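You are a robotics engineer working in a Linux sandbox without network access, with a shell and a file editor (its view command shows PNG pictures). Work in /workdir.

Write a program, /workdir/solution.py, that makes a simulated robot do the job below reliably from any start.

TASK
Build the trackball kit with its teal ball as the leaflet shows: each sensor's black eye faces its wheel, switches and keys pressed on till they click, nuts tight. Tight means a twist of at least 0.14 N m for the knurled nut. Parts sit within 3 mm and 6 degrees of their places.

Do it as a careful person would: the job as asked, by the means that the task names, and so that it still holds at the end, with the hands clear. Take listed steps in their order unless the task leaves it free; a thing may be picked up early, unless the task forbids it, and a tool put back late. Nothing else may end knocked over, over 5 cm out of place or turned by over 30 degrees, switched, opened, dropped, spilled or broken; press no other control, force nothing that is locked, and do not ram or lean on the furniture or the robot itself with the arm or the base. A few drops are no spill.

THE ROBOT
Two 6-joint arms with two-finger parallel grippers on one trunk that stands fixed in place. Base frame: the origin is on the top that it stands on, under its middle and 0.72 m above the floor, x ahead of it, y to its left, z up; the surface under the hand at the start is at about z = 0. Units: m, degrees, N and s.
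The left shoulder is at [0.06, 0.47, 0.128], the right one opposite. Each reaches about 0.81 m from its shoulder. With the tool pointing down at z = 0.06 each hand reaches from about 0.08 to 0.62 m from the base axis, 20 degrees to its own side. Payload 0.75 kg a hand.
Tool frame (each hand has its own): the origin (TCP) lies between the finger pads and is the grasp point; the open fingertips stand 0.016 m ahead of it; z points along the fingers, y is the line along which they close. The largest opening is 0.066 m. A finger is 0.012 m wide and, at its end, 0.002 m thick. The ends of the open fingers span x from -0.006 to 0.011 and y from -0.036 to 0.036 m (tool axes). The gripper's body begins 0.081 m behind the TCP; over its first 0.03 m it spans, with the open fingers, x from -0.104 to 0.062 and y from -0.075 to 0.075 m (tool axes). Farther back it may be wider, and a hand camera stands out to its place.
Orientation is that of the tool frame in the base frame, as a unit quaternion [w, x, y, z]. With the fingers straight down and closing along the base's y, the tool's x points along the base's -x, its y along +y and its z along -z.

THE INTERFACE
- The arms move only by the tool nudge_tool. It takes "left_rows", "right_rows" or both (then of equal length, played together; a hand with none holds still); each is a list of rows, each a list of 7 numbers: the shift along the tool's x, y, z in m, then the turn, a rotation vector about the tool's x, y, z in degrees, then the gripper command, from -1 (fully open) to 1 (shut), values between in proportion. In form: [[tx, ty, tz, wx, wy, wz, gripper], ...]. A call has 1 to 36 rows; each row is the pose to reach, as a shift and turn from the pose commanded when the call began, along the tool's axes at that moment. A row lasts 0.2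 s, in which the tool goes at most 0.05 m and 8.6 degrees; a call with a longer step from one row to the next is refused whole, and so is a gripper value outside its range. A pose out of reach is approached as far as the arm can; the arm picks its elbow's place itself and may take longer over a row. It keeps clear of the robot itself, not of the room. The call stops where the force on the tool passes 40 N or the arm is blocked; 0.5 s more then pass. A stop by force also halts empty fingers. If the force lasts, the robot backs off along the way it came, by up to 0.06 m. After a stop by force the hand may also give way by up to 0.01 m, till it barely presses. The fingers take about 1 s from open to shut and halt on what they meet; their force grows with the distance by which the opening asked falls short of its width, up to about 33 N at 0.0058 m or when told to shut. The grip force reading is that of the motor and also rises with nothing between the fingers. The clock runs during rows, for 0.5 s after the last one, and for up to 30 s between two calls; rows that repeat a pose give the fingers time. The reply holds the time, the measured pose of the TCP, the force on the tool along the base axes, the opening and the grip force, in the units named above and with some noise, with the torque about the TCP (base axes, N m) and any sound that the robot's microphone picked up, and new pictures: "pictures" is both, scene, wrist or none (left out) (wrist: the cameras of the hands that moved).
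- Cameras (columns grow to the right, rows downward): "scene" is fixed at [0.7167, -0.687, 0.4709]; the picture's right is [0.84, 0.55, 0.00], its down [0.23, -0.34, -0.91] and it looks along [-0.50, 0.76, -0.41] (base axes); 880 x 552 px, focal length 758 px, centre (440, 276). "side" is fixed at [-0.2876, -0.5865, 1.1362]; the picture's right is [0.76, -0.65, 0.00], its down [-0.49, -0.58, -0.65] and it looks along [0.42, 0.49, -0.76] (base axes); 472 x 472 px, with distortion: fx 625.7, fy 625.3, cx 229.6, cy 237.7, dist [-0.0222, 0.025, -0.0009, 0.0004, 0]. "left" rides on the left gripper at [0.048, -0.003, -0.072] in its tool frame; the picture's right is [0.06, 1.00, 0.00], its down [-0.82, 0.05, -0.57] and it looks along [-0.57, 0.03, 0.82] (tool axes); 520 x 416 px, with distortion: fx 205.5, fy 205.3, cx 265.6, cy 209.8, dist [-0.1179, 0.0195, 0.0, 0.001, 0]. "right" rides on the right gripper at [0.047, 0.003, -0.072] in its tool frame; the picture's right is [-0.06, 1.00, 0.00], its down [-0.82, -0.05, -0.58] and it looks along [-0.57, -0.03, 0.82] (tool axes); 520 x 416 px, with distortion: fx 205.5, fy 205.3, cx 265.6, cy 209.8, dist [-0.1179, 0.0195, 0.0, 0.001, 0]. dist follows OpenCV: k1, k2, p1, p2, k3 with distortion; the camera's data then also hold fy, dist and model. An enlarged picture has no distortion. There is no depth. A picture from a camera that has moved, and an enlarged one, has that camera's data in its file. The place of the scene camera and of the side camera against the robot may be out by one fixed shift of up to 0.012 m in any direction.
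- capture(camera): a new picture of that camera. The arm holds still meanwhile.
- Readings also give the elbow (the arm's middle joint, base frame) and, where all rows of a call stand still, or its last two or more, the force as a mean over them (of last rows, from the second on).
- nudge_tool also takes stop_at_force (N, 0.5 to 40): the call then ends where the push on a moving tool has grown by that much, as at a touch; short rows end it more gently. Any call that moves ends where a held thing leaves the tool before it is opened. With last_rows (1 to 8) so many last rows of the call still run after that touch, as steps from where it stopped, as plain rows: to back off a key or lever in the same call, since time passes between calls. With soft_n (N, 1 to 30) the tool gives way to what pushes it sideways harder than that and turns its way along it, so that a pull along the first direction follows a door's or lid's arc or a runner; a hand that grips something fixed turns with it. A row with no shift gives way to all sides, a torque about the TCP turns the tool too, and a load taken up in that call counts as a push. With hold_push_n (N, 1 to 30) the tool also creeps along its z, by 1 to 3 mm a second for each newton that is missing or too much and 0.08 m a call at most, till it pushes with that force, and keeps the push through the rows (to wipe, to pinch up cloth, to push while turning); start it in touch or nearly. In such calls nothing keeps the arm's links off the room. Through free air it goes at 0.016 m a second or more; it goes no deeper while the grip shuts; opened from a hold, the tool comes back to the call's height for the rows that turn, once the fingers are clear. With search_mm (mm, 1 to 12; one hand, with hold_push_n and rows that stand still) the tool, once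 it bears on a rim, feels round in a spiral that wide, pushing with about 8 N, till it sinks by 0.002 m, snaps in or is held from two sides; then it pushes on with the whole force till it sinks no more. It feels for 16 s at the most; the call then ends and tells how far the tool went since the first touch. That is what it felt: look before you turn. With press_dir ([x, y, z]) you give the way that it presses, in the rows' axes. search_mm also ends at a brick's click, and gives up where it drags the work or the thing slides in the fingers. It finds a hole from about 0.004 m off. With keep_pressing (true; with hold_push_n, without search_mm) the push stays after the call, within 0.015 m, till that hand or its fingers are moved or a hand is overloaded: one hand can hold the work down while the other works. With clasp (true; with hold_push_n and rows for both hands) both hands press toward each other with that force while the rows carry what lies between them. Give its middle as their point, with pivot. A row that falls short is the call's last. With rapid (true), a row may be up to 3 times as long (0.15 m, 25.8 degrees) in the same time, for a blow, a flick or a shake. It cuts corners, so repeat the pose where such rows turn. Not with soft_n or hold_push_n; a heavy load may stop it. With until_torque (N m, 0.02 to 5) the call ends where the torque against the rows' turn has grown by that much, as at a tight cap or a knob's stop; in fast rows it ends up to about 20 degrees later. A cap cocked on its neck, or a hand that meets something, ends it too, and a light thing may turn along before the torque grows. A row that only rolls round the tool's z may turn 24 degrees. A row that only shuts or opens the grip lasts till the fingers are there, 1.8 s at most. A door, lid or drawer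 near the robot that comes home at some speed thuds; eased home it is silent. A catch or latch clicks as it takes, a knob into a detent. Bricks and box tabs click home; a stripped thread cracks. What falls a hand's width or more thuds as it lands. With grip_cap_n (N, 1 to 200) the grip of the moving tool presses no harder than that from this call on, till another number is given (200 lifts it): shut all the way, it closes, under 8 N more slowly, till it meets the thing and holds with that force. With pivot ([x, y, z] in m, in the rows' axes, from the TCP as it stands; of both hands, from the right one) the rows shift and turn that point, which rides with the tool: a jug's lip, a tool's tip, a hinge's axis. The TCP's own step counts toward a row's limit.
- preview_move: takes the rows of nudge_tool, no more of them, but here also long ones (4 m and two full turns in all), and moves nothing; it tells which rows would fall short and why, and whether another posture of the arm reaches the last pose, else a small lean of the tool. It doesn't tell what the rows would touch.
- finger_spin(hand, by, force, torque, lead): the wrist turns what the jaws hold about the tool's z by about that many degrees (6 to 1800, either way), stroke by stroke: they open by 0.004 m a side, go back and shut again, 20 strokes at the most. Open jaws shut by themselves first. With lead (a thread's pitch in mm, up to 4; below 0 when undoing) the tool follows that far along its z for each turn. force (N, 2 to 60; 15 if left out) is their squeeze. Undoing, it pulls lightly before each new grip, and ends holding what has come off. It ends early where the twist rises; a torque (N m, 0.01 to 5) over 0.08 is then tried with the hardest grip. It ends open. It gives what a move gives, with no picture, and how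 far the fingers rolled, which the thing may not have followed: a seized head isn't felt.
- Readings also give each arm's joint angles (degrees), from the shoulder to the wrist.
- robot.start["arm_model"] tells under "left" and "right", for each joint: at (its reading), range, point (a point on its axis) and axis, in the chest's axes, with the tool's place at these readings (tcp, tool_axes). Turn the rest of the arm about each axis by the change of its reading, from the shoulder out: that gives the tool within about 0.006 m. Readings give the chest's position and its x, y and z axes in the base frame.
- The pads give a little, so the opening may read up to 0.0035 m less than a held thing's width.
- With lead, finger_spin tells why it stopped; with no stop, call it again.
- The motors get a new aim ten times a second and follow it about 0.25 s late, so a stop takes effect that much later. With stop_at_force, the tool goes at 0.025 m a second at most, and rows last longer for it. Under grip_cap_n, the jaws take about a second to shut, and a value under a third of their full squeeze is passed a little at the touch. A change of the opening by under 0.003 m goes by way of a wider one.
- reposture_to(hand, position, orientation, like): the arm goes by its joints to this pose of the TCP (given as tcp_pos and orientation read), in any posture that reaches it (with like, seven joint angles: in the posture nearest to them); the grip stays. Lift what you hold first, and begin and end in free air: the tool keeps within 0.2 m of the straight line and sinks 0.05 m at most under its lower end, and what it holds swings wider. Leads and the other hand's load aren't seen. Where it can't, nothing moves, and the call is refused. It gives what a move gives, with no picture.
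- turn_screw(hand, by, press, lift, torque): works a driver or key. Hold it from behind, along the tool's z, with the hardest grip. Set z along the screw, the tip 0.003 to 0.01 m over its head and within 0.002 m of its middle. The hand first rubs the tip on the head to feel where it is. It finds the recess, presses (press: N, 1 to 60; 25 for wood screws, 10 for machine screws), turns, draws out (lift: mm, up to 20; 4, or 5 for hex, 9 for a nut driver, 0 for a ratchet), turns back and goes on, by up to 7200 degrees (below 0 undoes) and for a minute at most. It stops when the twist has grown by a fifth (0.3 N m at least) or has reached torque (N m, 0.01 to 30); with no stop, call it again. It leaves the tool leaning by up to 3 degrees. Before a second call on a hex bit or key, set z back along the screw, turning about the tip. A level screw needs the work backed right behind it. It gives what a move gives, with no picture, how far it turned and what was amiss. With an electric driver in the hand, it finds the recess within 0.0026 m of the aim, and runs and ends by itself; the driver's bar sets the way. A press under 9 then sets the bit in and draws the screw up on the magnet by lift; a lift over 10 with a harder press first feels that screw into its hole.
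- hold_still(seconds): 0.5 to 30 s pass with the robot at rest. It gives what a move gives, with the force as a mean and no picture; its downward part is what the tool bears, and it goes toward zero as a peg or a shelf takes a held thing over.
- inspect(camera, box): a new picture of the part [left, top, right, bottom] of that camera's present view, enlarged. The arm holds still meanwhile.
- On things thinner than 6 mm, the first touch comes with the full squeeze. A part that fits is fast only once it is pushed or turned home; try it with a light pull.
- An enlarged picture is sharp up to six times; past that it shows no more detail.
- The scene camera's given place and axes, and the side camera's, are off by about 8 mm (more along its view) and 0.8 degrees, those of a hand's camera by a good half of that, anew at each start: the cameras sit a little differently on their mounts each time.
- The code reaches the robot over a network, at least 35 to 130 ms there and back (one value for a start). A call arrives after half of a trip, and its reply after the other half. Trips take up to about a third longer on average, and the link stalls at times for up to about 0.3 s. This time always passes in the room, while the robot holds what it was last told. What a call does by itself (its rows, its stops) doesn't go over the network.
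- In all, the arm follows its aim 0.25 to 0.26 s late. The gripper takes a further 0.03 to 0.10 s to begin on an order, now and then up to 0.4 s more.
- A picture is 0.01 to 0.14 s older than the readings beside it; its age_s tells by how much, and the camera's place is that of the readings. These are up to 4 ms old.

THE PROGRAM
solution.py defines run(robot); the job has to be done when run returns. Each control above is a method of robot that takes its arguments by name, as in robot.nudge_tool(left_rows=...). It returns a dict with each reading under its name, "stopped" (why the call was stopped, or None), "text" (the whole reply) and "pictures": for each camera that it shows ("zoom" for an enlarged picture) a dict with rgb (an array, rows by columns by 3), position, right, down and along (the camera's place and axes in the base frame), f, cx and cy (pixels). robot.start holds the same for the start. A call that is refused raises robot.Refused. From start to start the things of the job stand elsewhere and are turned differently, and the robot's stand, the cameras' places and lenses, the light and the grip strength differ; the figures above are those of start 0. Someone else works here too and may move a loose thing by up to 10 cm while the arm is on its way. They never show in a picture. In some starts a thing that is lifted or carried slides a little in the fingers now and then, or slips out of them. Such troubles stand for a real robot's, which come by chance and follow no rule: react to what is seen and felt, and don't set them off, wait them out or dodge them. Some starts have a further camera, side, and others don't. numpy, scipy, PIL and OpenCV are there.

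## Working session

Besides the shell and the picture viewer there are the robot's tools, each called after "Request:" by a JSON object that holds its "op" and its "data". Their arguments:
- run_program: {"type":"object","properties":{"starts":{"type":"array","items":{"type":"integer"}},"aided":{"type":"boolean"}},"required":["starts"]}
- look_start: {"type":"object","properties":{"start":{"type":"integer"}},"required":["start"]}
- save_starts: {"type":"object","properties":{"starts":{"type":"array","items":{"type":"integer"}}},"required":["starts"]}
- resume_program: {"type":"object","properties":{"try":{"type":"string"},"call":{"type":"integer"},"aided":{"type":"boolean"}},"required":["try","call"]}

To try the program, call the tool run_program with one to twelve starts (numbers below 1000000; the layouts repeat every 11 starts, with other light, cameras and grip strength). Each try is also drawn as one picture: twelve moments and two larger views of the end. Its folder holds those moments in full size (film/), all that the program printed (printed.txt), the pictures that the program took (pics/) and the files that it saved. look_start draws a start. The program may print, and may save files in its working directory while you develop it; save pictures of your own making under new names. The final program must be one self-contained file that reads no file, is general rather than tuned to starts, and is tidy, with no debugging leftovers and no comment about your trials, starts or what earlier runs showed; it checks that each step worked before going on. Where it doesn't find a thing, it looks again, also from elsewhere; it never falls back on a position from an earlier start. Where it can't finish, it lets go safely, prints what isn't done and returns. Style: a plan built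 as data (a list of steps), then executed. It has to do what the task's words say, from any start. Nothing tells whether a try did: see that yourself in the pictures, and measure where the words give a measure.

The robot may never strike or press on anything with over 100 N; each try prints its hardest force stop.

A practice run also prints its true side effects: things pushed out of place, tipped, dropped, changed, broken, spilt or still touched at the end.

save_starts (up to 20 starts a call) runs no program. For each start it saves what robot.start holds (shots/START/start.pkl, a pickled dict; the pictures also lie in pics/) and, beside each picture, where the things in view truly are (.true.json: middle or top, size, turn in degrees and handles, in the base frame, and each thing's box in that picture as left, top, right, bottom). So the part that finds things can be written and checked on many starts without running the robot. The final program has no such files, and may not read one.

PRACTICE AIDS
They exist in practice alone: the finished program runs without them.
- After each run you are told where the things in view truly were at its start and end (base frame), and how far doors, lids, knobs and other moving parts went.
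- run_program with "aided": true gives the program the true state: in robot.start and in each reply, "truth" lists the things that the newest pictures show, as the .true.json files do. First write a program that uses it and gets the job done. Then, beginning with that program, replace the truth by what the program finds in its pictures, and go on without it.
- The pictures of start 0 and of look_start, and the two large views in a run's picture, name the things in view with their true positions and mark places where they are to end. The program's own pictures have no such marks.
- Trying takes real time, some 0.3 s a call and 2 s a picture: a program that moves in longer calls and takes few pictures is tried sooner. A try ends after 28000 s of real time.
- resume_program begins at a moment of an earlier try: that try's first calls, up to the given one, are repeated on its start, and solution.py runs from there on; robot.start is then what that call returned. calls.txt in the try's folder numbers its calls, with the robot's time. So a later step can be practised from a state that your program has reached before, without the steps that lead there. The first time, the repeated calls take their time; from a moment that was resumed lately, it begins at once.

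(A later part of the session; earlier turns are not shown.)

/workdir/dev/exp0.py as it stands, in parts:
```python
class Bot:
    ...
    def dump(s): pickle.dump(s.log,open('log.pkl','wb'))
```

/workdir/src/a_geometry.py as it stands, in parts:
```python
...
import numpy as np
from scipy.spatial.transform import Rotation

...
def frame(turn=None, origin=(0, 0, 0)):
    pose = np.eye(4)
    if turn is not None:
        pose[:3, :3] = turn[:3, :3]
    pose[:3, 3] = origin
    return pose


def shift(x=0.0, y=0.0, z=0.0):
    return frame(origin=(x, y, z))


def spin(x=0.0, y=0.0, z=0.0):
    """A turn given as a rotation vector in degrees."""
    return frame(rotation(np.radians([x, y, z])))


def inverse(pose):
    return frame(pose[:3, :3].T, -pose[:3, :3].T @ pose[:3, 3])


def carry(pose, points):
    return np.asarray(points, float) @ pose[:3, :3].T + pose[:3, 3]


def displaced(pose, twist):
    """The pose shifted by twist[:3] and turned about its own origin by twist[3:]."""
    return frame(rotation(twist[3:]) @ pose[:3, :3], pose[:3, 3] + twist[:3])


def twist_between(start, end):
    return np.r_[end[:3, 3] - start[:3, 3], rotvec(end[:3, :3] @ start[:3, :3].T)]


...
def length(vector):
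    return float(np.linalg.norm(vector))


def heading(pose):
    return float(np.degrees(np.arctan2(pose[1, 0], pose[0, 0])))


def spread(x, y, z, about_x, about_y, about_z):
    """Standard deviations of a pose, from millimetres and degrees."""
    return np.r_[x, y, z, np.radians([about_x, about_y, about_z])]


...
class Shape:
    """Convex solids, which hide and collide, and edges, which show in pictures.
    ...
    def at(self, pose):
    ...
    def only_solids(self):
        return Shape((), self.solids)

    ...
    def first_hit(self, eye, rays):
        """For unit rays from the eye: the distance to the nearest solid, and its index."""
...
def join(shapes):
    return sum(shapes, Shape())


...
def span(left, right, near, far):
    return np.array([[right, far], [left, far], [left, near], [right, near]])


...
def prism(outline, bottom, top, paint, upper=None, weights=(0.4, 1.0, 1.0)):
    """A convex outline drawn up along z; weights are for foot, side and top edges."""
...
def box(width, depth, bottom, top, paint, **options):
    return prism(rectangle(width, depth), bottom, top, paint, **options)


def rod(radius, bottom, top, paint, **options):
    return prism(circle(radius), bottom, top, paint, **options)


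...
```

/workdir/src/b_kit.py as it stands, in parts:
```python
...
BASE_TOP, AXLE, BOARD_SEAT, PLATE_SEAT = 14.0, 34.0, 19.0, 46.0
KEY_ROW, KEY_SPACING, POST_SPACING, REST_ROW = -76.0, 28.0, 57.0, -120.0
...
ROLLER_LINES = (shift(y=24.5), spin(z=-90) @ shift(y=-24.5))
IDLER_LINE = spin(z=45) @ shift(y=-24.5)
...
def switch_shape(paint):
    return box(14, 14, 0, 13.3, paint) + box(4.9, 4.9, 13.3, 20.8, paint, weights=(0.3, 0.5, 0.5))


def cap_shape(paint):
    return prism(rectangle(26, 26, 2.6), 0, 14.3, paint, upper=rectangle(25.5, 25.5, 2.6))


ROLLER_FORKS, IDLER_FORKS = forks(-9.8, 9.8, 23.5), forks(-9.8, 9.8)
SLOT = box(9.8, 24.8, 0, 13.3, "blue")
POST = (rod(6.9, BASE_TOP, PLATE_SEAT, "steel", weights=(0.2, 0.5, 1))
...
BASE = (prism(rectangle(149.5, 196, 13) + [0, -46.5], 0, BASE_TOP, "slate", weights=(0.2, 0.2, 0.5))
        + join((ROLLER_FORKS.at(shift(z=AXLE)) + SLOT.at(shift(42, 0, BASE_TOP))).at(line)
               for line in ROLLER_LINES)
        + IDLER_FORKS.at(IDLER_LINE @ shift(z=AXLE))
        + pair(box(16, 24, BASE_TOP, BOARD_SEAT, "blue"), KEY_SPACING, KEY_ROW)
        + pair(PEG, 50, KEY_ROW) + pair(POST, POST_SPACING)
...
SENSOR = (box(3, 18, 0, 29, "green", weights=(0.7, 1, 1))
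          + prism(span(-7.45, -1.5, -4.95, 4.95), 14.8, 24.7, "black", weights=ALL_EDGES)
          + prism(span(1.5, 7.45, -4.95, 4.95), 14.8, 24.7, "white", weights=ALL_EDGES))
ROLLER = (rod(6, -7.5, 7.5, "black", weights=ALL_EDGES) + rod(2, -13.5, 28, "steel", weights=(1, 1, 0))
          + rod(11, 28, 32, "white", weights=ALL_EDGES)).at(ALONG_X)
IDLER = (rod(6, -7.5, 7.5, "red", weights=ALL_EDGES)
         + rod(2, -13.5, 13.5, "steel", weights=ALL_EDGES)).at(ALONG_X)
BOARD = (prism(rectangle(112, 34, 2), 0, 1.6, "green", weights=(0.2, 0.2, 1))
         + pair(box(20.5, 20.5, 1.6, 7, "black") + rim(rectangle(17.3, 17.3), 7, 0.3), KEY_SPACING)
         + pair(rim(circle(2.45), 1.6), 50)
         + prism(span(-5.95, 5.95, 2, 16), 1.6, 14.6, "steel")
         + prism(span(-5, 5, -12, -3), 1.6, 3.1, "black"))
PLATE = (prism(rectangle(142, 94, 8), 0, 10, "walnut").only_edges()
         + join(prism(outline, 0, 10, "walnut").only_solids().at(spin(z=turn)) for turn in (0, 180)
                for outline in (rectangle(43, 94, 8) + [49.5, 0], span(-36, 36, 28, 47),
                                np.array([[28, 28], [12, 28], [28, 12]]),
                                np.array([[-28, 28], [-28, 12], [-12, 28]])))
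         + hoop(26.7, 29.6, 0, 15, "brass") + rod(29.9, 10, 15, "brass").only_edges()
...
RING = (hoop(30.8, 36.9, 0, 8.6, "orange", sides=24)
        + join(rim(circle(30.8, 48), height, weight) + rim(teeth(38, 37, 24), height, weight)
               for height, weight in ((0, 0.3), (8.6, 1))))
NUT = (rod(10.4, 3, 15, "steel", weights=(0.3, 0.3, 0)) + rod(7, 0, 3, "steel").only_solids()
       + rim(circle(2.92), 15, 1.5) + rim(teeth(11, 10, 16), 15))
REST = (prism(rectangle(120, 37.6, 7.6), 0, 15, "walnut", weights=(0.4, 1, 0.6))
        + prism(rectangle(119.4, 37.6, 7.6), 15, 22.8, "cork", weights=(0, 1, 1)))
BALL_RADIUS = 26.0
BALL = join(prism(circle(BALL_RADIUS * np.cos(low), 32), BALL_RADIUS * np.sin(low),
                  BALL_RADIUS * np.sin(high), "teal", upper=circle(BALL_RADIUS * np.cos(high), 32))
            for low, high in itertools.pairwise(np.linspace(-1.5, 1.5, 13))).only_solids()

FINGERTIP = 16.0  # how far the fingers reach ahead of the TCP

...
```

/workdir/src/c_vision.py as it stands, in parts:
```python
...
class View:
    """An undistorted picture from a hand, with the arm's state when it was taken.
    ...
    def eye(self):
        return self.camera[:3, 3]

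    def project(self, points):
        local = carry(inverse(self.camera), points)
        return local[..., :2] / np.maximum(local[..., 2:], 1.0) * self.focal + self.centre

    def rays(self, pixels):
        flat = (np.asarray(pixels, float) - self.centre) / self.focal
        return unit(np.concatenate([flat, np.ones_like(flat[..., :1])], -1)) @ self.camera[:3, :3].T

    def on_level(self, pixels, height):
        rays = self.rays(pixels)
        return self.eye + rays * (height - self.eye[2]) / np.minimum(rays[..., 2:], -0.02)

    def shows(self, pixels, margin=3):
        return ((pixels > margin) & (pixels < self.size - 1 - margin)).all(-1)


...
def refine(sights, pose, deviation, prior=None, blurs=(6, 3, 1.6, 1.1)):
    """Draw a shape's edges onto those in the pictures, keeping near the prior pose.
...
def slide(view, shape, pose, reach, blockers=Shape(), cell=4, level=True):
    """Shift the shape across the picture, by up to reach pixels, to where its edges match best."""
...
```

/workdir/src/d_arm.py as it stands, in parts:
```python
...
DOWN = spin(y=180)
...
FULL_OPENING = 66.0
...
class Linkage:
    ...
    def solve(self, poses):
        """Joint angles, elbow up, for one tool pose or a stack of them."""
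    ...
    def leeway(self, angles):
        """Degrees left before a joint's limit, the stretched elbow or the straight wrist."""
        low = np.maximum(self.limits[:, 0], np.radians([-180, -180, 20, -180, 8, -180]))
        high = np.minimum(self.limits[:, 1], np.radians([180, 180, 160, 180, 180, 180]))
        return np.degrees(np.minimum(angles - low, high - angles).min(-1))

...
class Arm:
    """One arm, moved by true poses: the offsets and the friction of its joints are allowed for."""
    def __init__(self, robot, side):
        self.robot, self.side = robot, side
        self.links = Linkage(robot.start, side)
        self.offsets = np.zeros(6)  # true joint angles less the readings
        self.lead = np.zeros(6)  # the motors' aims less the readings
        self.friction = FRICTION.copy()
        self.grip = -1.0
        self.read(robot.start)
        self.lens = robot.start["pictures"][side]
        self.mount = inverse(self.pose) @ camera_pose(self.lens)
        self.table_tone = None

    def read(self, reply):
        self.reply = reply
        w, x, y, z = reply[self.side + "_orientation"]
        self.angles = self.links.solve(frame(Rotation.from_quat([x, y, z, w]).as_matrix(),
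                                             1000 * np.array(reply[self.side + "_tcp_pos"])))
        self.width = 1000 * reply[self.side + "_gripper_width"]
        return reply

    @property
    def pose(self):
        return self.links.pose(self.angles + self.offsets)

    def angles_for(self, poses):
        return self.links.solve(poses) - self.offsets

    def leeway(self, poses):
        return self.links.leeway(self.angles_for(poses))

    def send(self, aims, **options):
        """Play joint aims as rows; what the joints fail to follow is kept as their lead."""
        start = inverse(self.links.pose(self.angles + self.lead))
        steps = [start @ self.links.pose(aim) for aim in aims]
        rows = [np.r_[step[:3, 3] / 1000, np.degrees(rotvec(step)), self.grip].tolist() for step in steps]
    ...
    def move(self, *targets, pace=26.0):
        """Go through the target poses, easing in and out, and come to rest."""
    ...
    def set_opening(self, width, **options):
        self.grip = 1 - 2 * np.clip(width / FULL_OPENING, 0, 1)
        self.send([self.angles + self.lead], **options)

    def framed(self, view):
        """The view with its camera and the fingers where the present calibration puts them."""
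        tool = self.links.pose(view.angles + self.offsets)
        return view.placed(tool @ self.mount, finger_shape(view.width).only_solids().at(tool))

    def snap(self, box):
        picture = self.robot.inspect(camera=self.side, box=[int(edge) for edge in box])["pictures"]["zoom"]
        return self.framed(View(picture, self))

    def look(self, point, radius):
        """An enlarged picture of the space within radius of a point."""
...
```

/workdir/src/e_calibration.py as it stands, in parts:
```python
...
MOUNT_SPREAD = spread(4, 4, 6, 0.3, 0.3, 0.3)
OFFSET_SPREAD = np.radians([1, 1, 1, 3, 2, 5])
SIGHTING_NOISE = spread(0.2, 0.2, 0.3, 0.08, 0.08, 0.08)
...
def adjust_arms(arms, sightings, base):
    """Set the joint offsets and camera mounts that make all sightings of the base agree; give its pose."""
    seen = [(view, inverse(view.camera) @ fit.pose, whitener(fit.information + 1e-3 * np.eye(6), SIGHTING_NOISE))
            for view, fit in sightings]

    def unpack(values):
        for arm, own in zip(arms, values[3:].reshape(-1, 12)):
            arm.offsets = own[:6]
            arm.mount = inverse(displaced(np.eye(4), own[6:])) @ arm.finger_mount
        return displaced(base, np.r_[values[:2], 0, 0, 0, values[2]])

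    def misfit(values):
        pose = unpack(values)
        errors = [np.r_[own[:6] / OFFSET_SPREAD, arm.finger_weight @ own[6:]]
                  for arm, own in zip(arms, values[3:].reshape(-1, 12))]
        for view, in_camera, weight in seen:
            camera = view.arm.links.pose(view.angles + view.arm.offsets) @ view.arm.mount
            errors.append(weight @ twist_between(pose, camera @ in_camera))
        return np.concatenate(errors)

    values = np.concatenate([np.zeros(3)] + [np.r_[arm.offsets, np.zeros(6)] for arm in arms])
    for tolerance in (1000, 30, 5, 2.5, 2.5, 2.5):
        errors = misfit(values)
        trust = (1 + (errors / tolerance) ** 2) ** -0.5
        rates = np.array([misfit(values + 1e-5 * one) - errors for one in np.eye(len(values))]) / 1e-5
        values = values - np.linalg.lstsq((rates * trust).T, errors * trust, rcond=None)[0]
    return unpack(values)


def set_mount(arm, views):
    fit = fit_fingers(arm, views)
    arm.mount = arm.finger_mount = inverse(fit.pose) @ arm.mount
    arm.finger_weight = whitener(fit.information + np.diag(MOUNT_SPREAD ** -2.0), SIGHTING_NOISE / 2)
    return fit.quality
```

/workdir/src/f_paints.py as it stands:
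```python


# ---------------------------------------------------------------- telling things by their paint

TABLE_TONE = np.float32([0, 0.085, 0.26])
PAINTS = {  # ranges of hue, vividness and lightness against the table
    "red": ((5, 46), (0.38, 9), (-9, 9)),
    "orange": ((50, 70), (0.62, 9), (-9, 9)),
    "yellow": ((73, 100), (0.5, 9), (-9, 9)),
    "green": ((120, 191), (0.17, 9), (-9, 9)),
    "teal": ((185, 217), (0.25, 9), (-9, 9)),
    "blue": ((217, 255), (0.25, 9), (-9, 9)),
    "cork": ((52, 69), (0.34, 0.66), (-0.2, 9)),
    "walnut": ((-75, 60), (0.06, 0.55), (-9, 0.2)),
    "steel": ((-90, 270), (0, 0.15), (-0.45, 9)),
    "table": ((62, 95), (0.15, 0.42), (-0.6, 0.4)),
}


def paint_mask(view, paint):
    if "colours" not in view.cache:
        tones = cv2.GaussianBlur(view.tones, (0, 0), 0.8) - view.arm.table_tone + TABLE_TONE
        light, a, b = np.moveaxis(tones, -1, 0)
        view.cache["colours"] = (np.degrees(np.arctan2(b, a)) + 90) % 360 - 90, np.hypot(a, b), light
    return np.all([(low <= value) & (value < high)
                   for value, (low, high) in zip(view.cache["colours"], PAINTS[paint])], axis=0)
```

View /workdir/v/a.png

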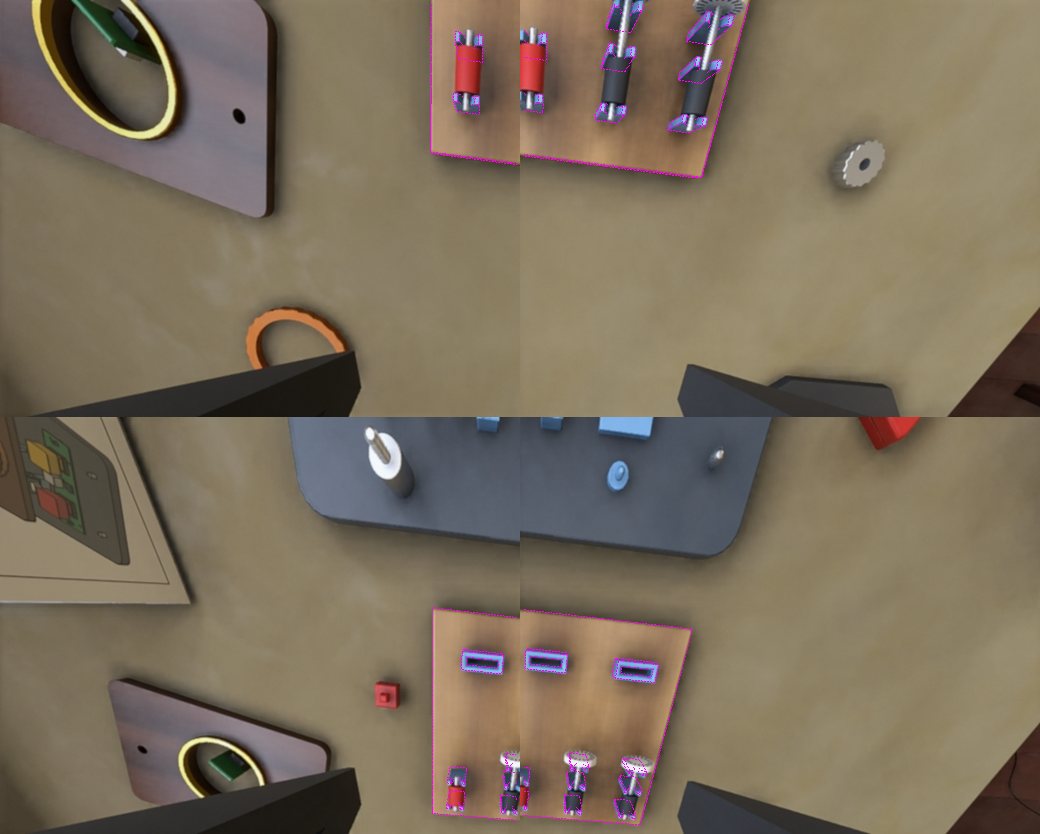

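```bash
cd /workdir; python - <<'E'
import re
def sub(f,a,b):
    s=open(f).read();assert s.count(a)==1,(f,a,s.count(a));open(f,'w').write(s.replace(a,b))
sub('src/a_geometry.py','from scipy.spatial.transform import Rotation','from scipy.spatial import ConvexHull\nfrom scipy.spatial.transform import Rotation')
open('src/a_geometry.py','a').write('''

def globe(radius, paint, count=600):
    heights, angles = np.linspace(-1, 1, count), np.arange(count) * np.pi * (3 - 5 ** 0.5)
    points = radius * np.c_[np.sqrt(1 - heights ** 2)[:, None] * np.c_[np.cos(angles), np.sin(angles)], heights]
    hull = ConvexHull(points)
    normals, limits = hull.equations[:, :3], -hull.equations[:, 3]
    edges = [[*points[np.delete(corners, k)].ravel(), *normals[face], *normals[other], 1, 1]
             for face, corners in enumerate(hull.simplices)
             for k, other in enumerate(hull.neighbors[face]) if face < other]
    return Shape(edges, [(points, normals, limits, paint)])
''')
s=open('src/b_kit.py').read()
a=s.index('BALL_RADIUS = 26.0');b=s.index('FINGERTIP =')
s=s[:a]+'''BALL = globe(26.1, "teal")
RACK_AXLE = 32.0
RACK = (prism(span(-30, 109, -59.7, 59.7), 0, 12, "wood")
        + join(shape.at(shift(0, y, RACK_AXLE))
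               for shape, y in ((ROLLER_FORKS, -40), (ROLLER_FORKS, 0), (IDLER_FORKS, 40)))
        + join(SLOT.at(shift(84, y, 12)) for y in (-28, 28)))

'''+s[b:]
s=s.replace('SLOT = box(9.8, 24.8, 0, 13.3, "blue")','SLOT = box(9.8, 24.8, 0, 13.3, "blue")')
open('src/b_kit.py','w').write(s)
# per-arm stand offset
sub('src/d_arm.py','''        self.lead = np.zeros(6)  # the motors' aims less the readings
''','''        self.stand = np.zeros(3)  # the shoulder's true place less its given one
        self.lead = np.zeros(6)  # the motors' aims less the readings
''')
sub('src/d_arm.py','''    @property
    def pose(self):
        return self.links.pose(self.angles + self.offsets)

    def angles_for(self, poses):
        return self.links.solve(poses) - self.offsets
''','''    def pose_at(self, angles):
        return shift(*self.stand) @ self.links.pose(angles + self.offsets)

    @property
    def pose(self):
        return self.pose_at(self.angles)

    def angles_for(self, poses):
        return self.links.solve(shift(*-self.stand) @ poses) - self.offsets
''')
sub('src/d_arm.py','tool = self.links.pose(view.angles + self.offsets)','tool = self.pose_at(view.angles)')
sub('src/d_arm.py','''        self.robot, self.side = robot, side
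''','''        self.robot, self.side, self.sign = robot, side, 1 if side == "left" else -1
''')
f='src/e_calibration.py'
sub(f,'OFFSET_SPREAD = np.radians([1, 1, 1, 3, 2, 5])','ARM_SPREAD = np.r_[np.radians([1, 1, 1, 3, 2, 5]), 4, 4, 3]  # joint offsets, then the stand\'s')
sub(f,'''        for arm, own in zip(arms, values[3:].reshape(-1, 12)):
            arm.offsets = own[:6]
            arm.mount = inverse(displaced(np.eye(4), own[6:])) @ arm.finger_mount''','''        for arm, own in zip(arms, values[3:].reshape(-1, 15)):
            arm.offsets, arm.stand = own[:6], own[6:9]
            arm.mount = inverse(displaced(np.eye(4), own[9:])) @ arm.finger_mount''')
sub(f,'''[np.r_[own[:6] / OFFSET_SPREAD, arm.finger_weight @ own[6:]]
                  for arm, own in zip(arms, values[3:].reshape(-1, 12))]''','''[np.r_[own[:9] / ARM_SPREAD, arm.finger_weight @ own[9:]]
                  for arm, own in zip(arms, values[3:].reshape(-1, 15))]''')
sub(f,'view.arm.links.pose(view.angles + view.arm.offsets) @ view.arm.mount','view.arm.pose_at(view.angles) @ view.arm.mount')
sub(f,'np.r_[arm.offsets, np.zeros(6)]','np.r_[arm.offsets, arm.stand, np.zeros(6)]')
open('src/c_vision.py','a').write('''

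def track(view, shape, pose, deviation, blockers=Shape(), level=True):
    """Fit a shape that is expected within a few deviations of the pose."""
    reach = min(2.5 * deviation[0] * view.focal / length(pose[:3, 3] - view.eye), 160)
    turned = [displaced(pose, np.r_[0, 0, 0, 0, 0, turn * deviation[5]]) for turn in (-1.5, 0, 1.5)]
    guesses = [pose] + [slide(view, shape, guess, reach, blockers, level=level)[1] for guess in turned]
    return max((refine([(view, shape, blockers)], guess, deviation, prior=pose) for guess in guesses),
               key=lambda fit: fit.quality)
''')
E
cat > src/f_parts.py <<'E'


# ---------------------------------------------------------------- the parts and the plan

PAD = 3.0  # the middle of the fingertips, along the tool's x
UPRIGHT, UPSIDE_DOWN, ON_SIDE = np.eye(4), spin(x=180), spin(x=90)


def pinch(contact, width, beyond=3.0):
    """Holds that close along the contact frame's y, from all round it, with the tips beyond its origin."""
    return [(contact @ spin(z=turn) @ spin(y=lean) @ DOWN @ shift(-PAD, 0, beyond - FINGERTIP), width)
            for turn in (0, 180) for lean in range(0, 360, 15)]


class Kind:
    """A sort of thing: its shape, the paint it is spotted by, its holds and its ways of lying.

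    It looks the same after a turn of 360 / fold degrees about z; with axle, after any turn about x.
    """

    def __init__(self, name, shape, cue, holds=(), rests=(UPRIGHT,), steady=1, fold=1, axle=False):
        self.name, self.shape, self.cue, self.fold = name, shape, cue, fold
        self.grips = np.array([grip for grip, _ in holds])
        self.widths = np.array([width for _, width in holds])
        corners = shape.corners()
        self.hull = corners[ConvexHull(corners).vertices]
        self.middle = (corners.min(0) + corners.max(0)) / 2
        self.radius = np.linalg.norm(corners - self.middle, axis=1).max()
        self.rests = [shift(z=-carry(rest, corners)[:, 2].min()) @ rest for rest in rests]
        self.steady_rests = self.rests[:steady]
        self.symmetries = np.array([spin(z=360 * k / fold) @ spin(x=roll) for k in range(fold)
                                    for roll in range(0, 360, 15 if axle else 360)])


def switch_kind(paint):
    return Kind(paint + " switch", switch_shape(paint), paint, pinch(shift(z=10.5), 14, 2.5), fold=4,
                rests=(UPRIGHT, ON_SIDE, spin(x=121), UPSIDE_DOWN), steady=2)


def cap_kind(paint):
    return Kind(paint + " key", cap_shape(paint), paint, pinch(shift(z=8), 26), fold=4,
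                rests=(UPRIGHT, ON_SIDE), steady=2)


BASES = Kind("base", BASE, "blue")
RACKS = Kind("rack", RACK, "blue")
SENSORS = Kind("sensor", SENSOR, "green",
               pinch(shift(z=20.5) @ spin(z=90), 15) + pinch(shift(z=21.5), 18) + pinch(shift(z=8), 18),
               rests=(UPRIGHT, spin(y=90), spin(y=-90), UPSIDE_DOWN, spin(y=68), spin(y=-68),
                      ON_SIDE, spin(x=-90)), steady=3)
ROLLERS = Kind("slotted roller", ROLLER, "busy", pinch(UPRIGHT, 12, 3.5), rests=(spin(y=-12), spin(y=90)), axle=True)
IDLERS = Kind("idler", IDLER, "red", pinch(UPRIGHT, 12, 3.5), fold=2, axle=True)
BOARDS = Kind("switch board", BOARD, "green",
              pinch(shift(0, 9, 9.5), 14) + pinch(shift(0, 9, 9.5) @ spin(z=90), 12))
PLATES = Kind("top plate", PLATE, "yellow", pinch(shift(0, 36.7, 7), 20.6), fold=2)
NUTS = Kind("nut", NUT, "busy", pinch(shift(z=9), 22), fold=16, rests=(UPRIGHT, ON_SIDE, UPSIDE_DOWN), steady=2)
RINGS = Kind("ring", RING, "orange", pinch(shift(0, 34.2, 6), 7.6, 2.0), fold=24)
BALLS = Kind("teal ball", BALL, "teal", pinch(UPRIGHT, 52, 4.0), fold=24)
RESTS = Kind("wrist rest", REST, "cork", pinch(shift(z=12), 38), fold=2,
             rests=(UPRIGHT, ON_SIDE, UPSIDE_DOWN), steady=2)
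RACKED = ((ROLLERS, shift(0, -40, RACK_AXLE)), (ROLLERS, shift(0, 0, RACK_AXLE)), (IDLERS, shift(0, 40, RACK_AXLE)))


@dataclass(eq=False)
class Step:
    """Bring a part to its seat in the kit's frame.

    It first meets the kit at entry above the seat, and is let go at drop above it.
    """
    name: str
    kind: Kind
    seat: np.ndarray
    entry: float
    drop: float = 0.0
    finish: str = ""


SWITCH_SEAT, CAP_SEAT, PLATE_TOP, BALL_SEAT = 20.6, 34.5, PLATE_SEAT + 10, 54.6
PLAN = [
    Step("first sensor", SENSORS, ROLLER_LINES[0] @ shift(42, 0, BASE_TOP), entry=14),
    Step("second sensor", SENSORS, ROLLER_LINES[1] @ shift(42, 0, BASE_TOP), entry=14),
    Step("first roller", ROLLERS, ROLLER_LINES[0] @ shift(z=AXLE), entry=10),
    Step("second roller", ROLLERS, ROLLER_LINES[1] @ shift(z=AXLE), entry=10),
    Step("idler", IDLERS, IDLER_LINE @ shift(z=AXLE), entry=10),
    Step("switch board", BOARDS, shift(0, KEY_ROW, BOARD_SEAT), entry=9),
    Step("red switch", switch_kind("red"), shift(-KEY_SPACING, KEY_ROW, SWITCH_SEAT), entry=6, finish="click"),
    Step("yellow switch", switch_kind("yellow"), shift(KEY_SPACING, KEY_ROW, SWITCH_SEAT), entry=6, finish="click"),
    Step("red key", cap_kind("red"), shift(-KEY_SPACING, KEY_ROW, CAP_SEAT), entry=8, finish="click"),
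    Step("yellow key", cap_kind("yellow"), shift(KEY_SPACING, KEY_ROW, CAP_SEAT), entry=8, finish="click"),
    Step("top plate", PLATES, shift(z=PLATE_SEAT), entry=26),
    Step("first nut", NUTS, shift(-POST_SPACING, 0, PLATE_TOP), entry=16, finish="tighten"),
    Step("second nut", NUTS, shift(POST_SPACING, 0, PLATE_TOP), entry=16, finish="tighten"),
    Step("ring", RINGS, shift(z=PLATE_TOP), entry=6, drop=2.3),
    Step("ball", BALLS, shift(z=BALL_SEAT), entry=22, drop=12),
    Step("wrist rest", RESTS, shift(0, REST_ROW, BASE_TOP), entry=11),
]
E
git mv -k src/f_paints.py x 2>/dev/null; rm src/f_paints.py
cat > src/g_finding.py <<'E'


# ---------------------------------------------------------------- recognising things

TABLE_TONE = np.float32([0, 0.085, 0.26])
ANY_HUE, ANY = (-90, 270), (-9, 9)
PAINTS = {  # ranges of hue, of vividness, and of lightness against the table
    "red": ((0, 46), (0.38, 9), ANY),
    "orange": ((50, 70), (0.62, 9), ANY),
    "yellow": ((73, 100), (0.5, 9), ANY),
    "green": ((120, 191), (0.17, 9), ANY),
    "teal": ((185, 217), (0.25, 9), ANY),
    "blue": ((212, 255), (0.25, 9), ANY),
    "cork": ((52, 69), (0.34, 0.66), (-0.2, 9)),
    "black": (ANY_HUE, (0, 0.25), (-9, -0.3)),
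    "white": (ANY_HUE, (0, 0.25), (-0.3, 9)),
}
FLAT_PAINTS = ("slate", "wood", "walnut")  # of broad faces that other things may lie on


def disc(radius):
    return cv2.getStructuringElement(cv2.MORPH_ELLIPSE, (2 * radius + 1, 2 * radius + 1))


def paint_mask(view, paint):
    """Where the picture has that paint; "busy" stands for sharp edges of any colour."""
    if paint == "busy":
        fine, broad = (cv2.GaussianBlur(view.tones, (0, 0), sigma) for sigma in (0.7, 2.0))
        return np.linalg.norm(fine - broad, axis=2) > 0.035
    if "colours" not in view.cache:
        tones = cv2.GaussianBlur(view.tones, (0, 0), 0.8) - view.arm.table_tone + TABLE_TONE
        light, a, b = np.moveaxis(tones, -1, 0)
        view.cache["colours"] = (np.degrees(np.arctan2(b, a)) + 90) % 360 - 90, np.hypot(a, b), light
    return np.all([(low <= value) & (value < high)
                   for value, (low, high) in zip(view.cache["colours"], PAINTS[paint])], axis=0)


def paint_agreement(view, shape, blockers):
    """The share of the shape's paints that the picture has in the right places."""
    outline = view.project(shape.corners())
    pixels = np.stack(np.meshgrid(*np.linspace(outline.min(0), outline.max(0), 40).T), -1).reshape(-1, 2)
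    pixels = pixels[view.shows(pixels)]
    _, which = (shape + blockers + view.fingers).first_hit(view.eye, view.rays(pixels))
    shares = []
    for paint in {solid[3] for solid in shape.solids} & set(PAINTS):
        own = np.isin(which, [k for k, solid in enumerate(shape.solids) if solid[3] == paint])
        if own.sum() > 25:
            shares.append(paint_mask(view, paint)[tuple(np.int32(pixels[own]).T[::-1])].mean())
    return float(np.mean(shares)) if shares else 0.9


def likeness(view, kind, fit, blockers):
    """How well both the edges and the paints speak for a fit."""
    if fit.samples < 30:
        return 0.0
    return fit.quality * paint_agreement(view, kind.shape.at(fit.pose), blockers)


def recognise(view, kind, spot, reach, blockers, level=5.0):
    """The likeness and pose of the best way for a thing to lie within reach of the spot."""
    scale = view.focal / length(spot - view.eye)
    cell = int(np.clip(kind.radius * scale / 20, 3, 8))
    chosen = []
    for rest in kind.rests:
        period = 360 / kind.fold if abs(rest[2, 2]) > 0.999 else 360
        guesses = []
        for yaw in np.arange(0, period, min(10, period / 3)):
            pose = shift(z=level) @ spin(z=yaw) @ rest
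            middle = carry(pose, kind.middle)
            pose = shift(*(view.on_level(view.project(spot), middle[2]) - middle)) @ pose
            guesses.append(slide(view, kind.shape, pose, reach * scale, cell=cell))
        chosen += [pose for _, pose in sorted(guesses, key=lambda guess: -guess[0])[:4]]
    fits = [refine([(view, kind.shape, blockers)], pose, spread(10, 10, 6, 1, 1, 10), blurs=(1.3 * cell, 3, 1.6, 1.1))
            for pose in chosen]
    return max(((likeness(view, kind, fit, blockers), fit.pose) for fit in fits), key=lambda found: found[0])


# ---------------------------------------------------------------- what is known of the table

MAP_CORNER, MAP_SIZE = np.array([-150, -750]), (1000, 1500)  # maps have a cell for each millimetre
TRUNK = (rod(50, 0, 45, "robot") + rod(30, 0, 115, "robot") + prism(span(-140, 20, -20, 20), 0, 400, "robot"))
ARM_FOOT = rod(112, 0, 40, "robot") + rod(75, 0, 170, "robot")


def cells(points):
    return np.clip(np.round(points[..., :2] - MAP_CORNER), 0, np.array(MAP_SIZE) - 1).astype(np.int32)


def silhouette(view, solids):
    mask = np.zeros(view.size[::-1], np.uint8)
    for corners, *_ in solids:
        if carry(inverse(view.camera), corners)[:, 2].min() > 1:
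            cv2.fillConvexPoly(mask, cv2.convexHull(np.int32(np.round(view.project(corners)))), 1)
    return mask


def unexplained(views, paint, known):
    """A map of where the views have a paint that the known solids do not account for."""
    chart = np.zeros(MAP_SIZE[::-1], np.uint8)
    for view in views:
        flat = silhouette(view, [solid for solid in known.solids if solid[3] in FLAT_PAINTS])
        others = silhouette(view, [solid for solid in (known + view.fingers).solids if solid[3] not in FLAT_PAINTS])
        covered = cv2.dilate(others | (flat - cv2.erode(flat, disc(16))), disc(7))
        corners = np.float32([[0, 0], [1, 0], [1, 1], [0, 1]] * view.size)
        warp = cv2.getPerspectiveTransform(corners, np.float32(view.on_level(corners, 12)[:, :2] - MAP_CORNER))
        mask = np.uint8(paint_mask(view, paint) & (covered == 0))
        chart |= cv2.warpPerspective(mask, warp, MAP_SIZE, flags=cv2.INTER_NEAREST)
    return chart


def patches(chart, gap):
    """The middle and radius of each patch of a map, gaps up to twice gap being bridged."""
    outlines, _ = cv2.findContours(cv2.dilate(chart, disc(gap)), cv2.RETR_LIST, cv2.CHAIN_APPROX_SIMPLE)
    circles = [cv2.minEnclosingCircle(outline) for outline in outlines if cv2.contourArea(outline, True) < 0]
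    return [(np.r_[middle + MAP_CORNER, 12], radius - gap) for middle, radius in circles]


@dataclass(eq=False)
class Thing:
    kind: Kind
    pose: np.ndarray
    likeness: float = 0.0

    @property
    def shape(self):
        return self.kind.shape.at(self.pose)

    @property
    def middle(self):
        return carry(self.pose, self.kind.middle)


class Bench:
    """The kit as far as it is built, the loose things, and the heights of all that is unknown."""

    def __init__(self, arms):
        self.robot_shape = TRUNK + join(ARM_FOOT.at(shift(*arm.links.shoulder[:2])) for arm in arms)
        self.base = None
        self.kit = BASE
        self.loose = []
        self.clutter = np.zeros(MAP_SIZE[::-1], np.float32)

    def shape(self, without=None):
        kit = Shape() if self.base is None else self.kit.at(self.base)
        things = join(thing.shape for thing in self.loose if thing is not without)
        return (self.robot_shape + kit + things).only_solids()

    def around(self, spot, without=None):
        """The solids near a spot."""
        return Shape((), [solid for solid in self.shape(without).solids if solid[3] != "robot"
                          and length(np.clip(spot, solid[0].min(0), solid[0].max(0)) - spot) < 70])

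    def chart_clutter(self, views):
        """Take what the views leave unexplained for heaps, the higher the broader they are."""
        busy = cv2.morphologyEx(unexplained(views, "busy", self.shape()), cv2.MORPH_CLOSE, disc(3))
        _, labels, stats, _ = cv2.connectedComponentsWithStats(busy)
        busy[(stats[:, cv2.CC_STAT_AREA] < 150)[labels]] = 0
        heaps = cv2.morphologyEx(busy, cv2.MORPH_CLOSE, disc(25))
        self.clutter = heaps * np.minimum(22 + 2 * cv2.distanceTransform(heaps, cv2.DIST_L2, 3), 300)
E
cat > src/h_scout.py <<'E'


# ---------------------------------------------------------------- looking over the table

LANE_X, LANE_Z = 300.0, 200.0
STATIONS = {"left": (470, 335, 200, 70), "right": (-420, -275, -130)}
CALIBRATION_VIEWS = ((-90, 120, 0), (-45, 190, 12), (0, 100, 15), (45, 170, -8), (90, 110, 8), (135, 130, 0))
RECOGNISED = 0.36  # the least likeness that counts as having found a thing


class Setback(Exception):
    """Something went wrong that another attempt may mend."""


class Scout:
    """Finds things with the hand cameras, from a lane high above the table."""

    def __init__(self, arms, bench):
        self.arms, self.bench = arms, bench
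        self.views = []

    def station(self, arm, y):
        return shift(LANE_X, y, LANE_Z) @ spin(z=90 * arm.sign) @ DOWN

    def enter_lane(self, arm, y):
        target = self.station(arm, y)
        if np.abs(twist_between(arm.pose, target) / spread(25, 25, 25, 10, 10, 10)).max() > 1:
            rise = max(0.0, 140 - arm.pose[2, 3])
            arm.move(*([shift(z=rise) @ arm.pose] if rise else []), target)

    def make_way(self, for_arm=None):
        for arm in self.arms:
            if arm is not for_arm:
                self.enter_lane(arm, STATIONS[arm.side][0])

    def sweep(self):
        """Take pictures of the whole table."""
        self.views = []
        for arm in self.arms:
            self.make_way(arm)
            arm.grip, views = -1.0, []
            for y in STATIONS[arm.side]:
                arm.move(self.station(arm, y))
                views += [arm.snap([left, 0, left + 250, 200]) for left in (30, 250)]
            arm.table_tone = np.median([view.tones[:330:4, ::4] for view in views], axis=(0, 1, 2))
            self.views += views

    def close_ups(self, leads):
        """An enlarged picture for each lead of a spot and its radius."""
        pictures = {}
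        for index in sorted(range(len(leads)), key=lambda k: leads[k][0][1]):
            spot, radius = leads[index][:2]
            arm = self.arms[0 if spot[1] > 0 else 1]
            self.make_way(arm)
            self.enter_lane(arm, spot[1] + arm.sign * 30)
            pictures[index] = arm.look(spot, radius + 20)
        return [pictures[index] for index in range(len(leads))]

    def search(self, wanted, cue=None):
        """Find things of the wanted kinds in the last sweep, by their own paints or by the given cue."""
        views, known = [view.arm.framed(view) for view in self.views], self.bench.shape()
        leads = []
        for paint in sorted({cue or kind.cue for kind in wanted}):
            for spot, radius in patches(unexplained(views, paint, known), 22 if paint == "blue" else 3):
                kinds = [kind for kind in dict.fromkeys(wanted)
                         if paint == (cue or kind.cue) and 0.3 * kind.radius < radius < 1.3 * kind.radius + 15]
                if kinds and 0 < spot[0] < 680 and abs(spot[1]) < 560:
                    leads.append((spot, max(radius, *(kind.radius for kind in kinds)), kinds, radius))
        sightings = []
        for view, (spot, _, kinds, radius) in sorted(zip(self.close_ups(leads), leads), key=lambda x: -x[1][1]):
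            near = [thing.shape for thing in sightings if length(thing.middle - spot) < 70]
            blockers = self.bench.around(spot) + join(near).only_solids()
            found = [Thing(kind, *recognise(view, kind, spot, 10 + abs(kind.radius - radius), blockers)[::-1])
                     for kind in kinds]
            NOTE("lead", spot, radius, [(t.kind.name, t.likeness, t.pose) for t in found], view.call)
            sightings += [thing for thing in [max(found, key=lambda thing: thing.likeness)]
                          if thing.likeness > RECOGNISED]
        things, wanted = [], list(wanted)
        for thing in sorted(sightings, key=lambda thing: -thing.likeness):
            twin = any(other.kind is thing.kind and length(other.middle - thing.middle) < thing.kind.radius
                       for other in things + self.bench.loose)
            if thing.kind in wanted and not twin:
                wanted.remove(thing.kind)
                things.append(thing)
        return things

    def missing(self, wanted):
        wanted = list(wanted)
        for thing in self.bench.loose:
            if thing.kind in wanted:
                wanted.remove(thing.kind)
        return wanted

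    def take_stock(self, wanted):
        """Add the wanted kinds to the bench from the last sweep: by their paints, then by their edges."""
        for thing in self.search([kind for kind in self.missing(wanted + [RACKS]) if kind.cue != "busy"]):
            self.bench.loose.append(thing)
            if thing.kind is RACKS:
                self.bench.loose += [Thing(kind, thing.pose @ place) for kind, place in RACKED if kind is ROLLERS]
        self.bench.loose += self.search(self.missing(wanted), "busy")
        self.bench.chart_clutter([view.arm.framed(view) for view in self.views])

    def find_base(self):
        self.bench.base = None
        for _ in range(2):
            self.sweep()
            for thing in self.search([BASES]):
                self.bench.base = shift(*thing.pose[:2, 3]) @ spin(z=heading(thing.pose))
                return
        raise Setback("the base was not found")

    def calibrate(self):
        """Learn each camera's place from the fingers, and each arm's offsets from views of the base."""
        for arm in self.arms:
            self.enter_lane(arm, arm.sign * 400)
        for arm in self.arms:
            views = []
            for opening in (6, 30, FULL_OPENING):
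                arm.set_opening(opening)
                views.append(arm.snap([170, 120, 370, 280]))
            NOTE("mount", set_mount(arm, views))
        self.find_base()
        views = []
        for arm in self.arms:
            self.make_way(arm)
            spot = carry(self.bench.base, [0, -25, 20])
            outward = spot - arm.links.shoulder
            bearing = spin(z=np.degrees(np.arctan2(outward[1], outward[0])))
            for roll, distance, lean in CALIBRATION_VIEWS:
                for extra in range(0, 40, 5):
                    target = (shift(*spot) @ bearing @ spin(y=-lean - extra) @ spin(z=arm.sign * roll) @ DOWN
                              @ shift(-25, 0, -distance))
                    if arm.leeway(target) > 8:
                        arm.move(target)
                        views.append(arm.look(spot, 95))
                        break
        for deviation in (spread(20, 20, 10, 3, 3, 4), spread(4, 4, 4, 1, 1, 1)):
            placed = [view.arm.framed(view) for view in views]
            fits = [track(view, BASE, self.bench.base, deviation) for view in placed]
            fits = [refine([(view, BASE, Shape())], fit.pose, spread(20, 20, 20, 5, 5, 5), blurs=(1.6, 1.1))
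                    for view, fit in zip(placed, fits)]
            sightings = [(view, fit) for view, fit in zip(placed, fits) if fit.quality > 0.45]
            if any(sum(view.arm is arm for view, _ in sightings) < 2 for arm in self.arms):
                raise Setback("the base was not seen well enough to calibrate the arms")
            self.bench.base = adjust_arms(self.arms, sightings, self.bench.base)
            NOTE("calib", [fit.quality for fit in fits], self.bench.base, [(a.offsets, a.stand, a.mount, a.table_tone) for a in self.arms], [twist_between(self.bench.base, v.arm.framed(v).camera @ inverse(v.camera) @ f.pose) for v, f in sightings], [v.call for v in views])
E
cat > dev/rec.py <<'E'


import pickle, time, traceback
class Recorder:
    def __init__(s,robot): s._r=robot; s.start=robot.start; s.Refused=robot.Refused; s.log=[]; s.notes=[]
    def __getattr__(s,name):
        def call(**kw):
            r=getattr(s._r,name)(**kw)
            s.log.append((name,kw,{k:(v if k!='pictures' else {c:{a:b for a,b in p.items() if a!='rgb'} for c,p in v.items()}) for k,v in r.items()}))
            return r
        return call
    def note(s,*a): s.notes.append((len(s.log),)+a)
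def NOTE(*a): REC.note(*a)
_vi=View.__init__
def _vinit(s,*a): _vi(s,*a);s.call=len(REC.log)-1
View.__init__=_vinit
_run=run
def run(robot):
    global REC
    REC=Recorder(robot);t0=time.process_time()
    try: _run(REC)
    except Exception: print(traceback.format_exc()[-700:])
    finally:
        st={k:(v if k!='pictures' else {c:{a:b for a,b in p.items() if a!='rgb'} for c,p in v.items()}) for k,v in robot.start.items()}
        REC.note('cpu',time.process_time()-t0)
        pickle.dump((st,REC.log,REC.notes),open('log.pkl','wb'))
E
cat > dev/e9.py <<'E'

def run(robot):
    arms=[Arm(robot,h) for h in('left','right')];bench=Bench(arms);sc=Scout(arms,bench)
    sc.calibrate();NOTE('sweep',[v.call for v in sc.views])
    sc.take_stock([s.kind for s in PLAN])
    NOTE('loose',[(t.kind.name,t.likeness,t.pose) for t in bench.loose])
    print([k.name for k in sc.missing([s.kind for s in PLAN])])
    cv2.imwrite('clutter.png',np.uint8(np.clip(bench.clutter*2,0,255)))
E
cat src/*.py dev/e9.py dev/rec.py > solution.py; time python solution.py
```

```text
real	0m0.474s
user	0m0.599s
sys	0m0.044s
```

Request:
{"op": "run_program", "data": {"starts": [100,101], "aided": true}}

```text
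start 100: the program ran to its end; ended at 218 s after 161 calls; force stops 0; side effects: none; picture: runs/015_start100/film.png
truly, at the start (base frame, m): trackball base middle [0.305, 0.0, 0.036], turned -90.0 degrees; slotted roller middle [0.237, 0.209, 0.032], turned -90.0 degrees; slotted roller middle [0.277, 0.209, 0.032], turned -90.0 degrees; idler roller middle [0.317, 0.218, 0.032], turned -90.0 degrees; wheel sensor middle [0.485, 0.217, 0.015], turned 40.0 degrees; wheel sensor middle [0.304, -0.205, 0.015], turned -85.0 degrees; top plate middle [0.495, 0.228, 0.008], turned 165.0 degrees; thumb wheel ring middle [0.438, 0.382, 0.005], turned 137.0 degrees; resin ball middle [0.406, -0.171, 0.033], turned -77.0 degrees; switch board middle [0.058, -0.144, 0.007], turned 117.0 degrees; wrist rest middle [0.4, -0.361, 0.012], turned 120.0 degrees; knurled nut middle [0.093, -0.034, 0.008], turned -136.0 degrees; knurled nut middle [0.129, 0.234, 0.008], turned 99.0 degrees; key switch middle [0.368, 0.16, 0.011], turned 178.0 degrees; key switch middle [0.281, -0.135, 0.011], turned -155.0 degrees; key cap middle [0.146, 0.007, 0.008], turned -122.0 degrees
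truly, at the end (base frame, m): trackball base middle [0.305, 0.0, 0.036], turned -90.0 degrees; slotted roller middle [0.237, 0.209, 0.032], turned -90.0 degrees; slotted roller middle [0.277, 0.209, 0.032], turned -90.0 degrees; idler roller middle [0.317, 0.218, 0.032], turned -90.0 degrees; wheel sensor middle [0.485, 0.217, 0.015], turned 40.0 degrees; wheel sensor middle [0.304, -0.205, 0.015], turned -85.0 degrees; top plate middle [0.495, 0.228, 0.008], turned 165.0 degrees; thumb wheel ring middle [0.438, 0.382, 0.005], turned 137.0 degrees; resin ball middle [0.406, -0.171, 0.033], turned -77.0 degrees; switch board middle [0.058, -0.144, 0.007], turned 117.0 degrees; wrist rest middle [0.4, -0.361, 0.012], turned 120.0 degrees; knurled nut middle [0.093, -0.034, 0.008], turned -136.0 degrees; knurled nut middle [0.129, 0.234, 0.008], turned 99.0 degrees; key switch middle [0.368, 0.16, 0.011], turned 178.0 degrees; key switch middle [0.281, -0.135, 0.011], turned -155.0 degrees; key cap middle [0.146, 0.007, 0.008], turned -122.0 degrees
[]

start 101: the program ran to its end; ended at 233 s after 173 calls; force stops 0; side effects: none; picture: runs/015_start101/film.png
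truly, at the start (base frame, m): trackball base middle [0.295, -0.009, 0.036], turned -93.0 degrees; slotted roller middle [0.237, 0.235, 0.032], turned -83.0 degrees; slotted roller middle [0.276, 0.24, 0.032], turned -83.0 degrees; idler roller middle [0.315, 0.255, 0.032], turned -83.0 degrees; wheel sensor middle [0.32, 0.342, 0.015], turned 125.0 degrees; wheel sensor middle [0.182, 0.286, 0.015], turned 93.0 degrees; top plate middle [0.417, 0.164, 0.008], turned -86.0 degrees; thumb wheel ring middle [0.417, 0.353, 0.005], turned 33.0 degrees; resin ball middle [0.268, -0.189, 0.026], turned -94.0 degrees; switch board middle [0.126, -0.032, 0.007], turned -60.0 degrees; wrist rest middle [0.348, -0.181, 0.012], turned -83.0 degrees; knurled nut middle [0.124, 0.14, 0.008], turned 26.0 degrees; knurled nut middle [0.113, 0.085, 0.008], turned -105.0 degrees; key switch middle [0.241, -0.123, 0.011], turned 108.0 degrees; key switch middle [0.316, -0.295, 0.011], turned 102.0 degrees; key cap middle [0.493, -0.267, 0.008], turned 46.0 degrees
truly, at the end (base frame, m): trackball base middle [0.295, -0.009, 0.036], turned -93.0 degrees; slotted roller middle [0.237, 0.235, 0.032], turned -83.0 degrees; slotted roller middle [0.276, 0.24, 0.032], turned -83.0 degrees; idler roller middle [0.315, 0.255, 0.032], turned -83.0 degrees; wheel sensor middle [0.32, 0.342, 0.015], turned 125.0 degrees; wheel sensor middle [0.182, 0.286, 0.015], turned 93.0 degrees; top plate middle [0.417, 0.164, 0.008], turned -86.0 degrees; thumb wheel ring middle [0.417, 0.353, 0.005], turned 33.0 degrees; resin ball middle [0.268, -0.189, 0.026], turned -94.0 degrees; switch board middle [0.126, -0.032, 0.007], turned -60.0 degrees; wrist rest middle [0.348, -0.181, 0.012], turned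 -83.0 degrees; knurled nut middle [0.124, 0.14, 0.008], turned 26.0 degrees; knurled nut middle [0.113, 0.085, 0.008], turned -105.0 degrees; key switch middle [0.241, -0.123, 0.011], turned 108.0 degrees; key switch middle [0.316, -0.295, 0.011], turned 102.0 degrees; key cap middle [0.493, -0.267, 0.008], turned 46.0 degrees
['slotted roller', 'slotted roller']
```

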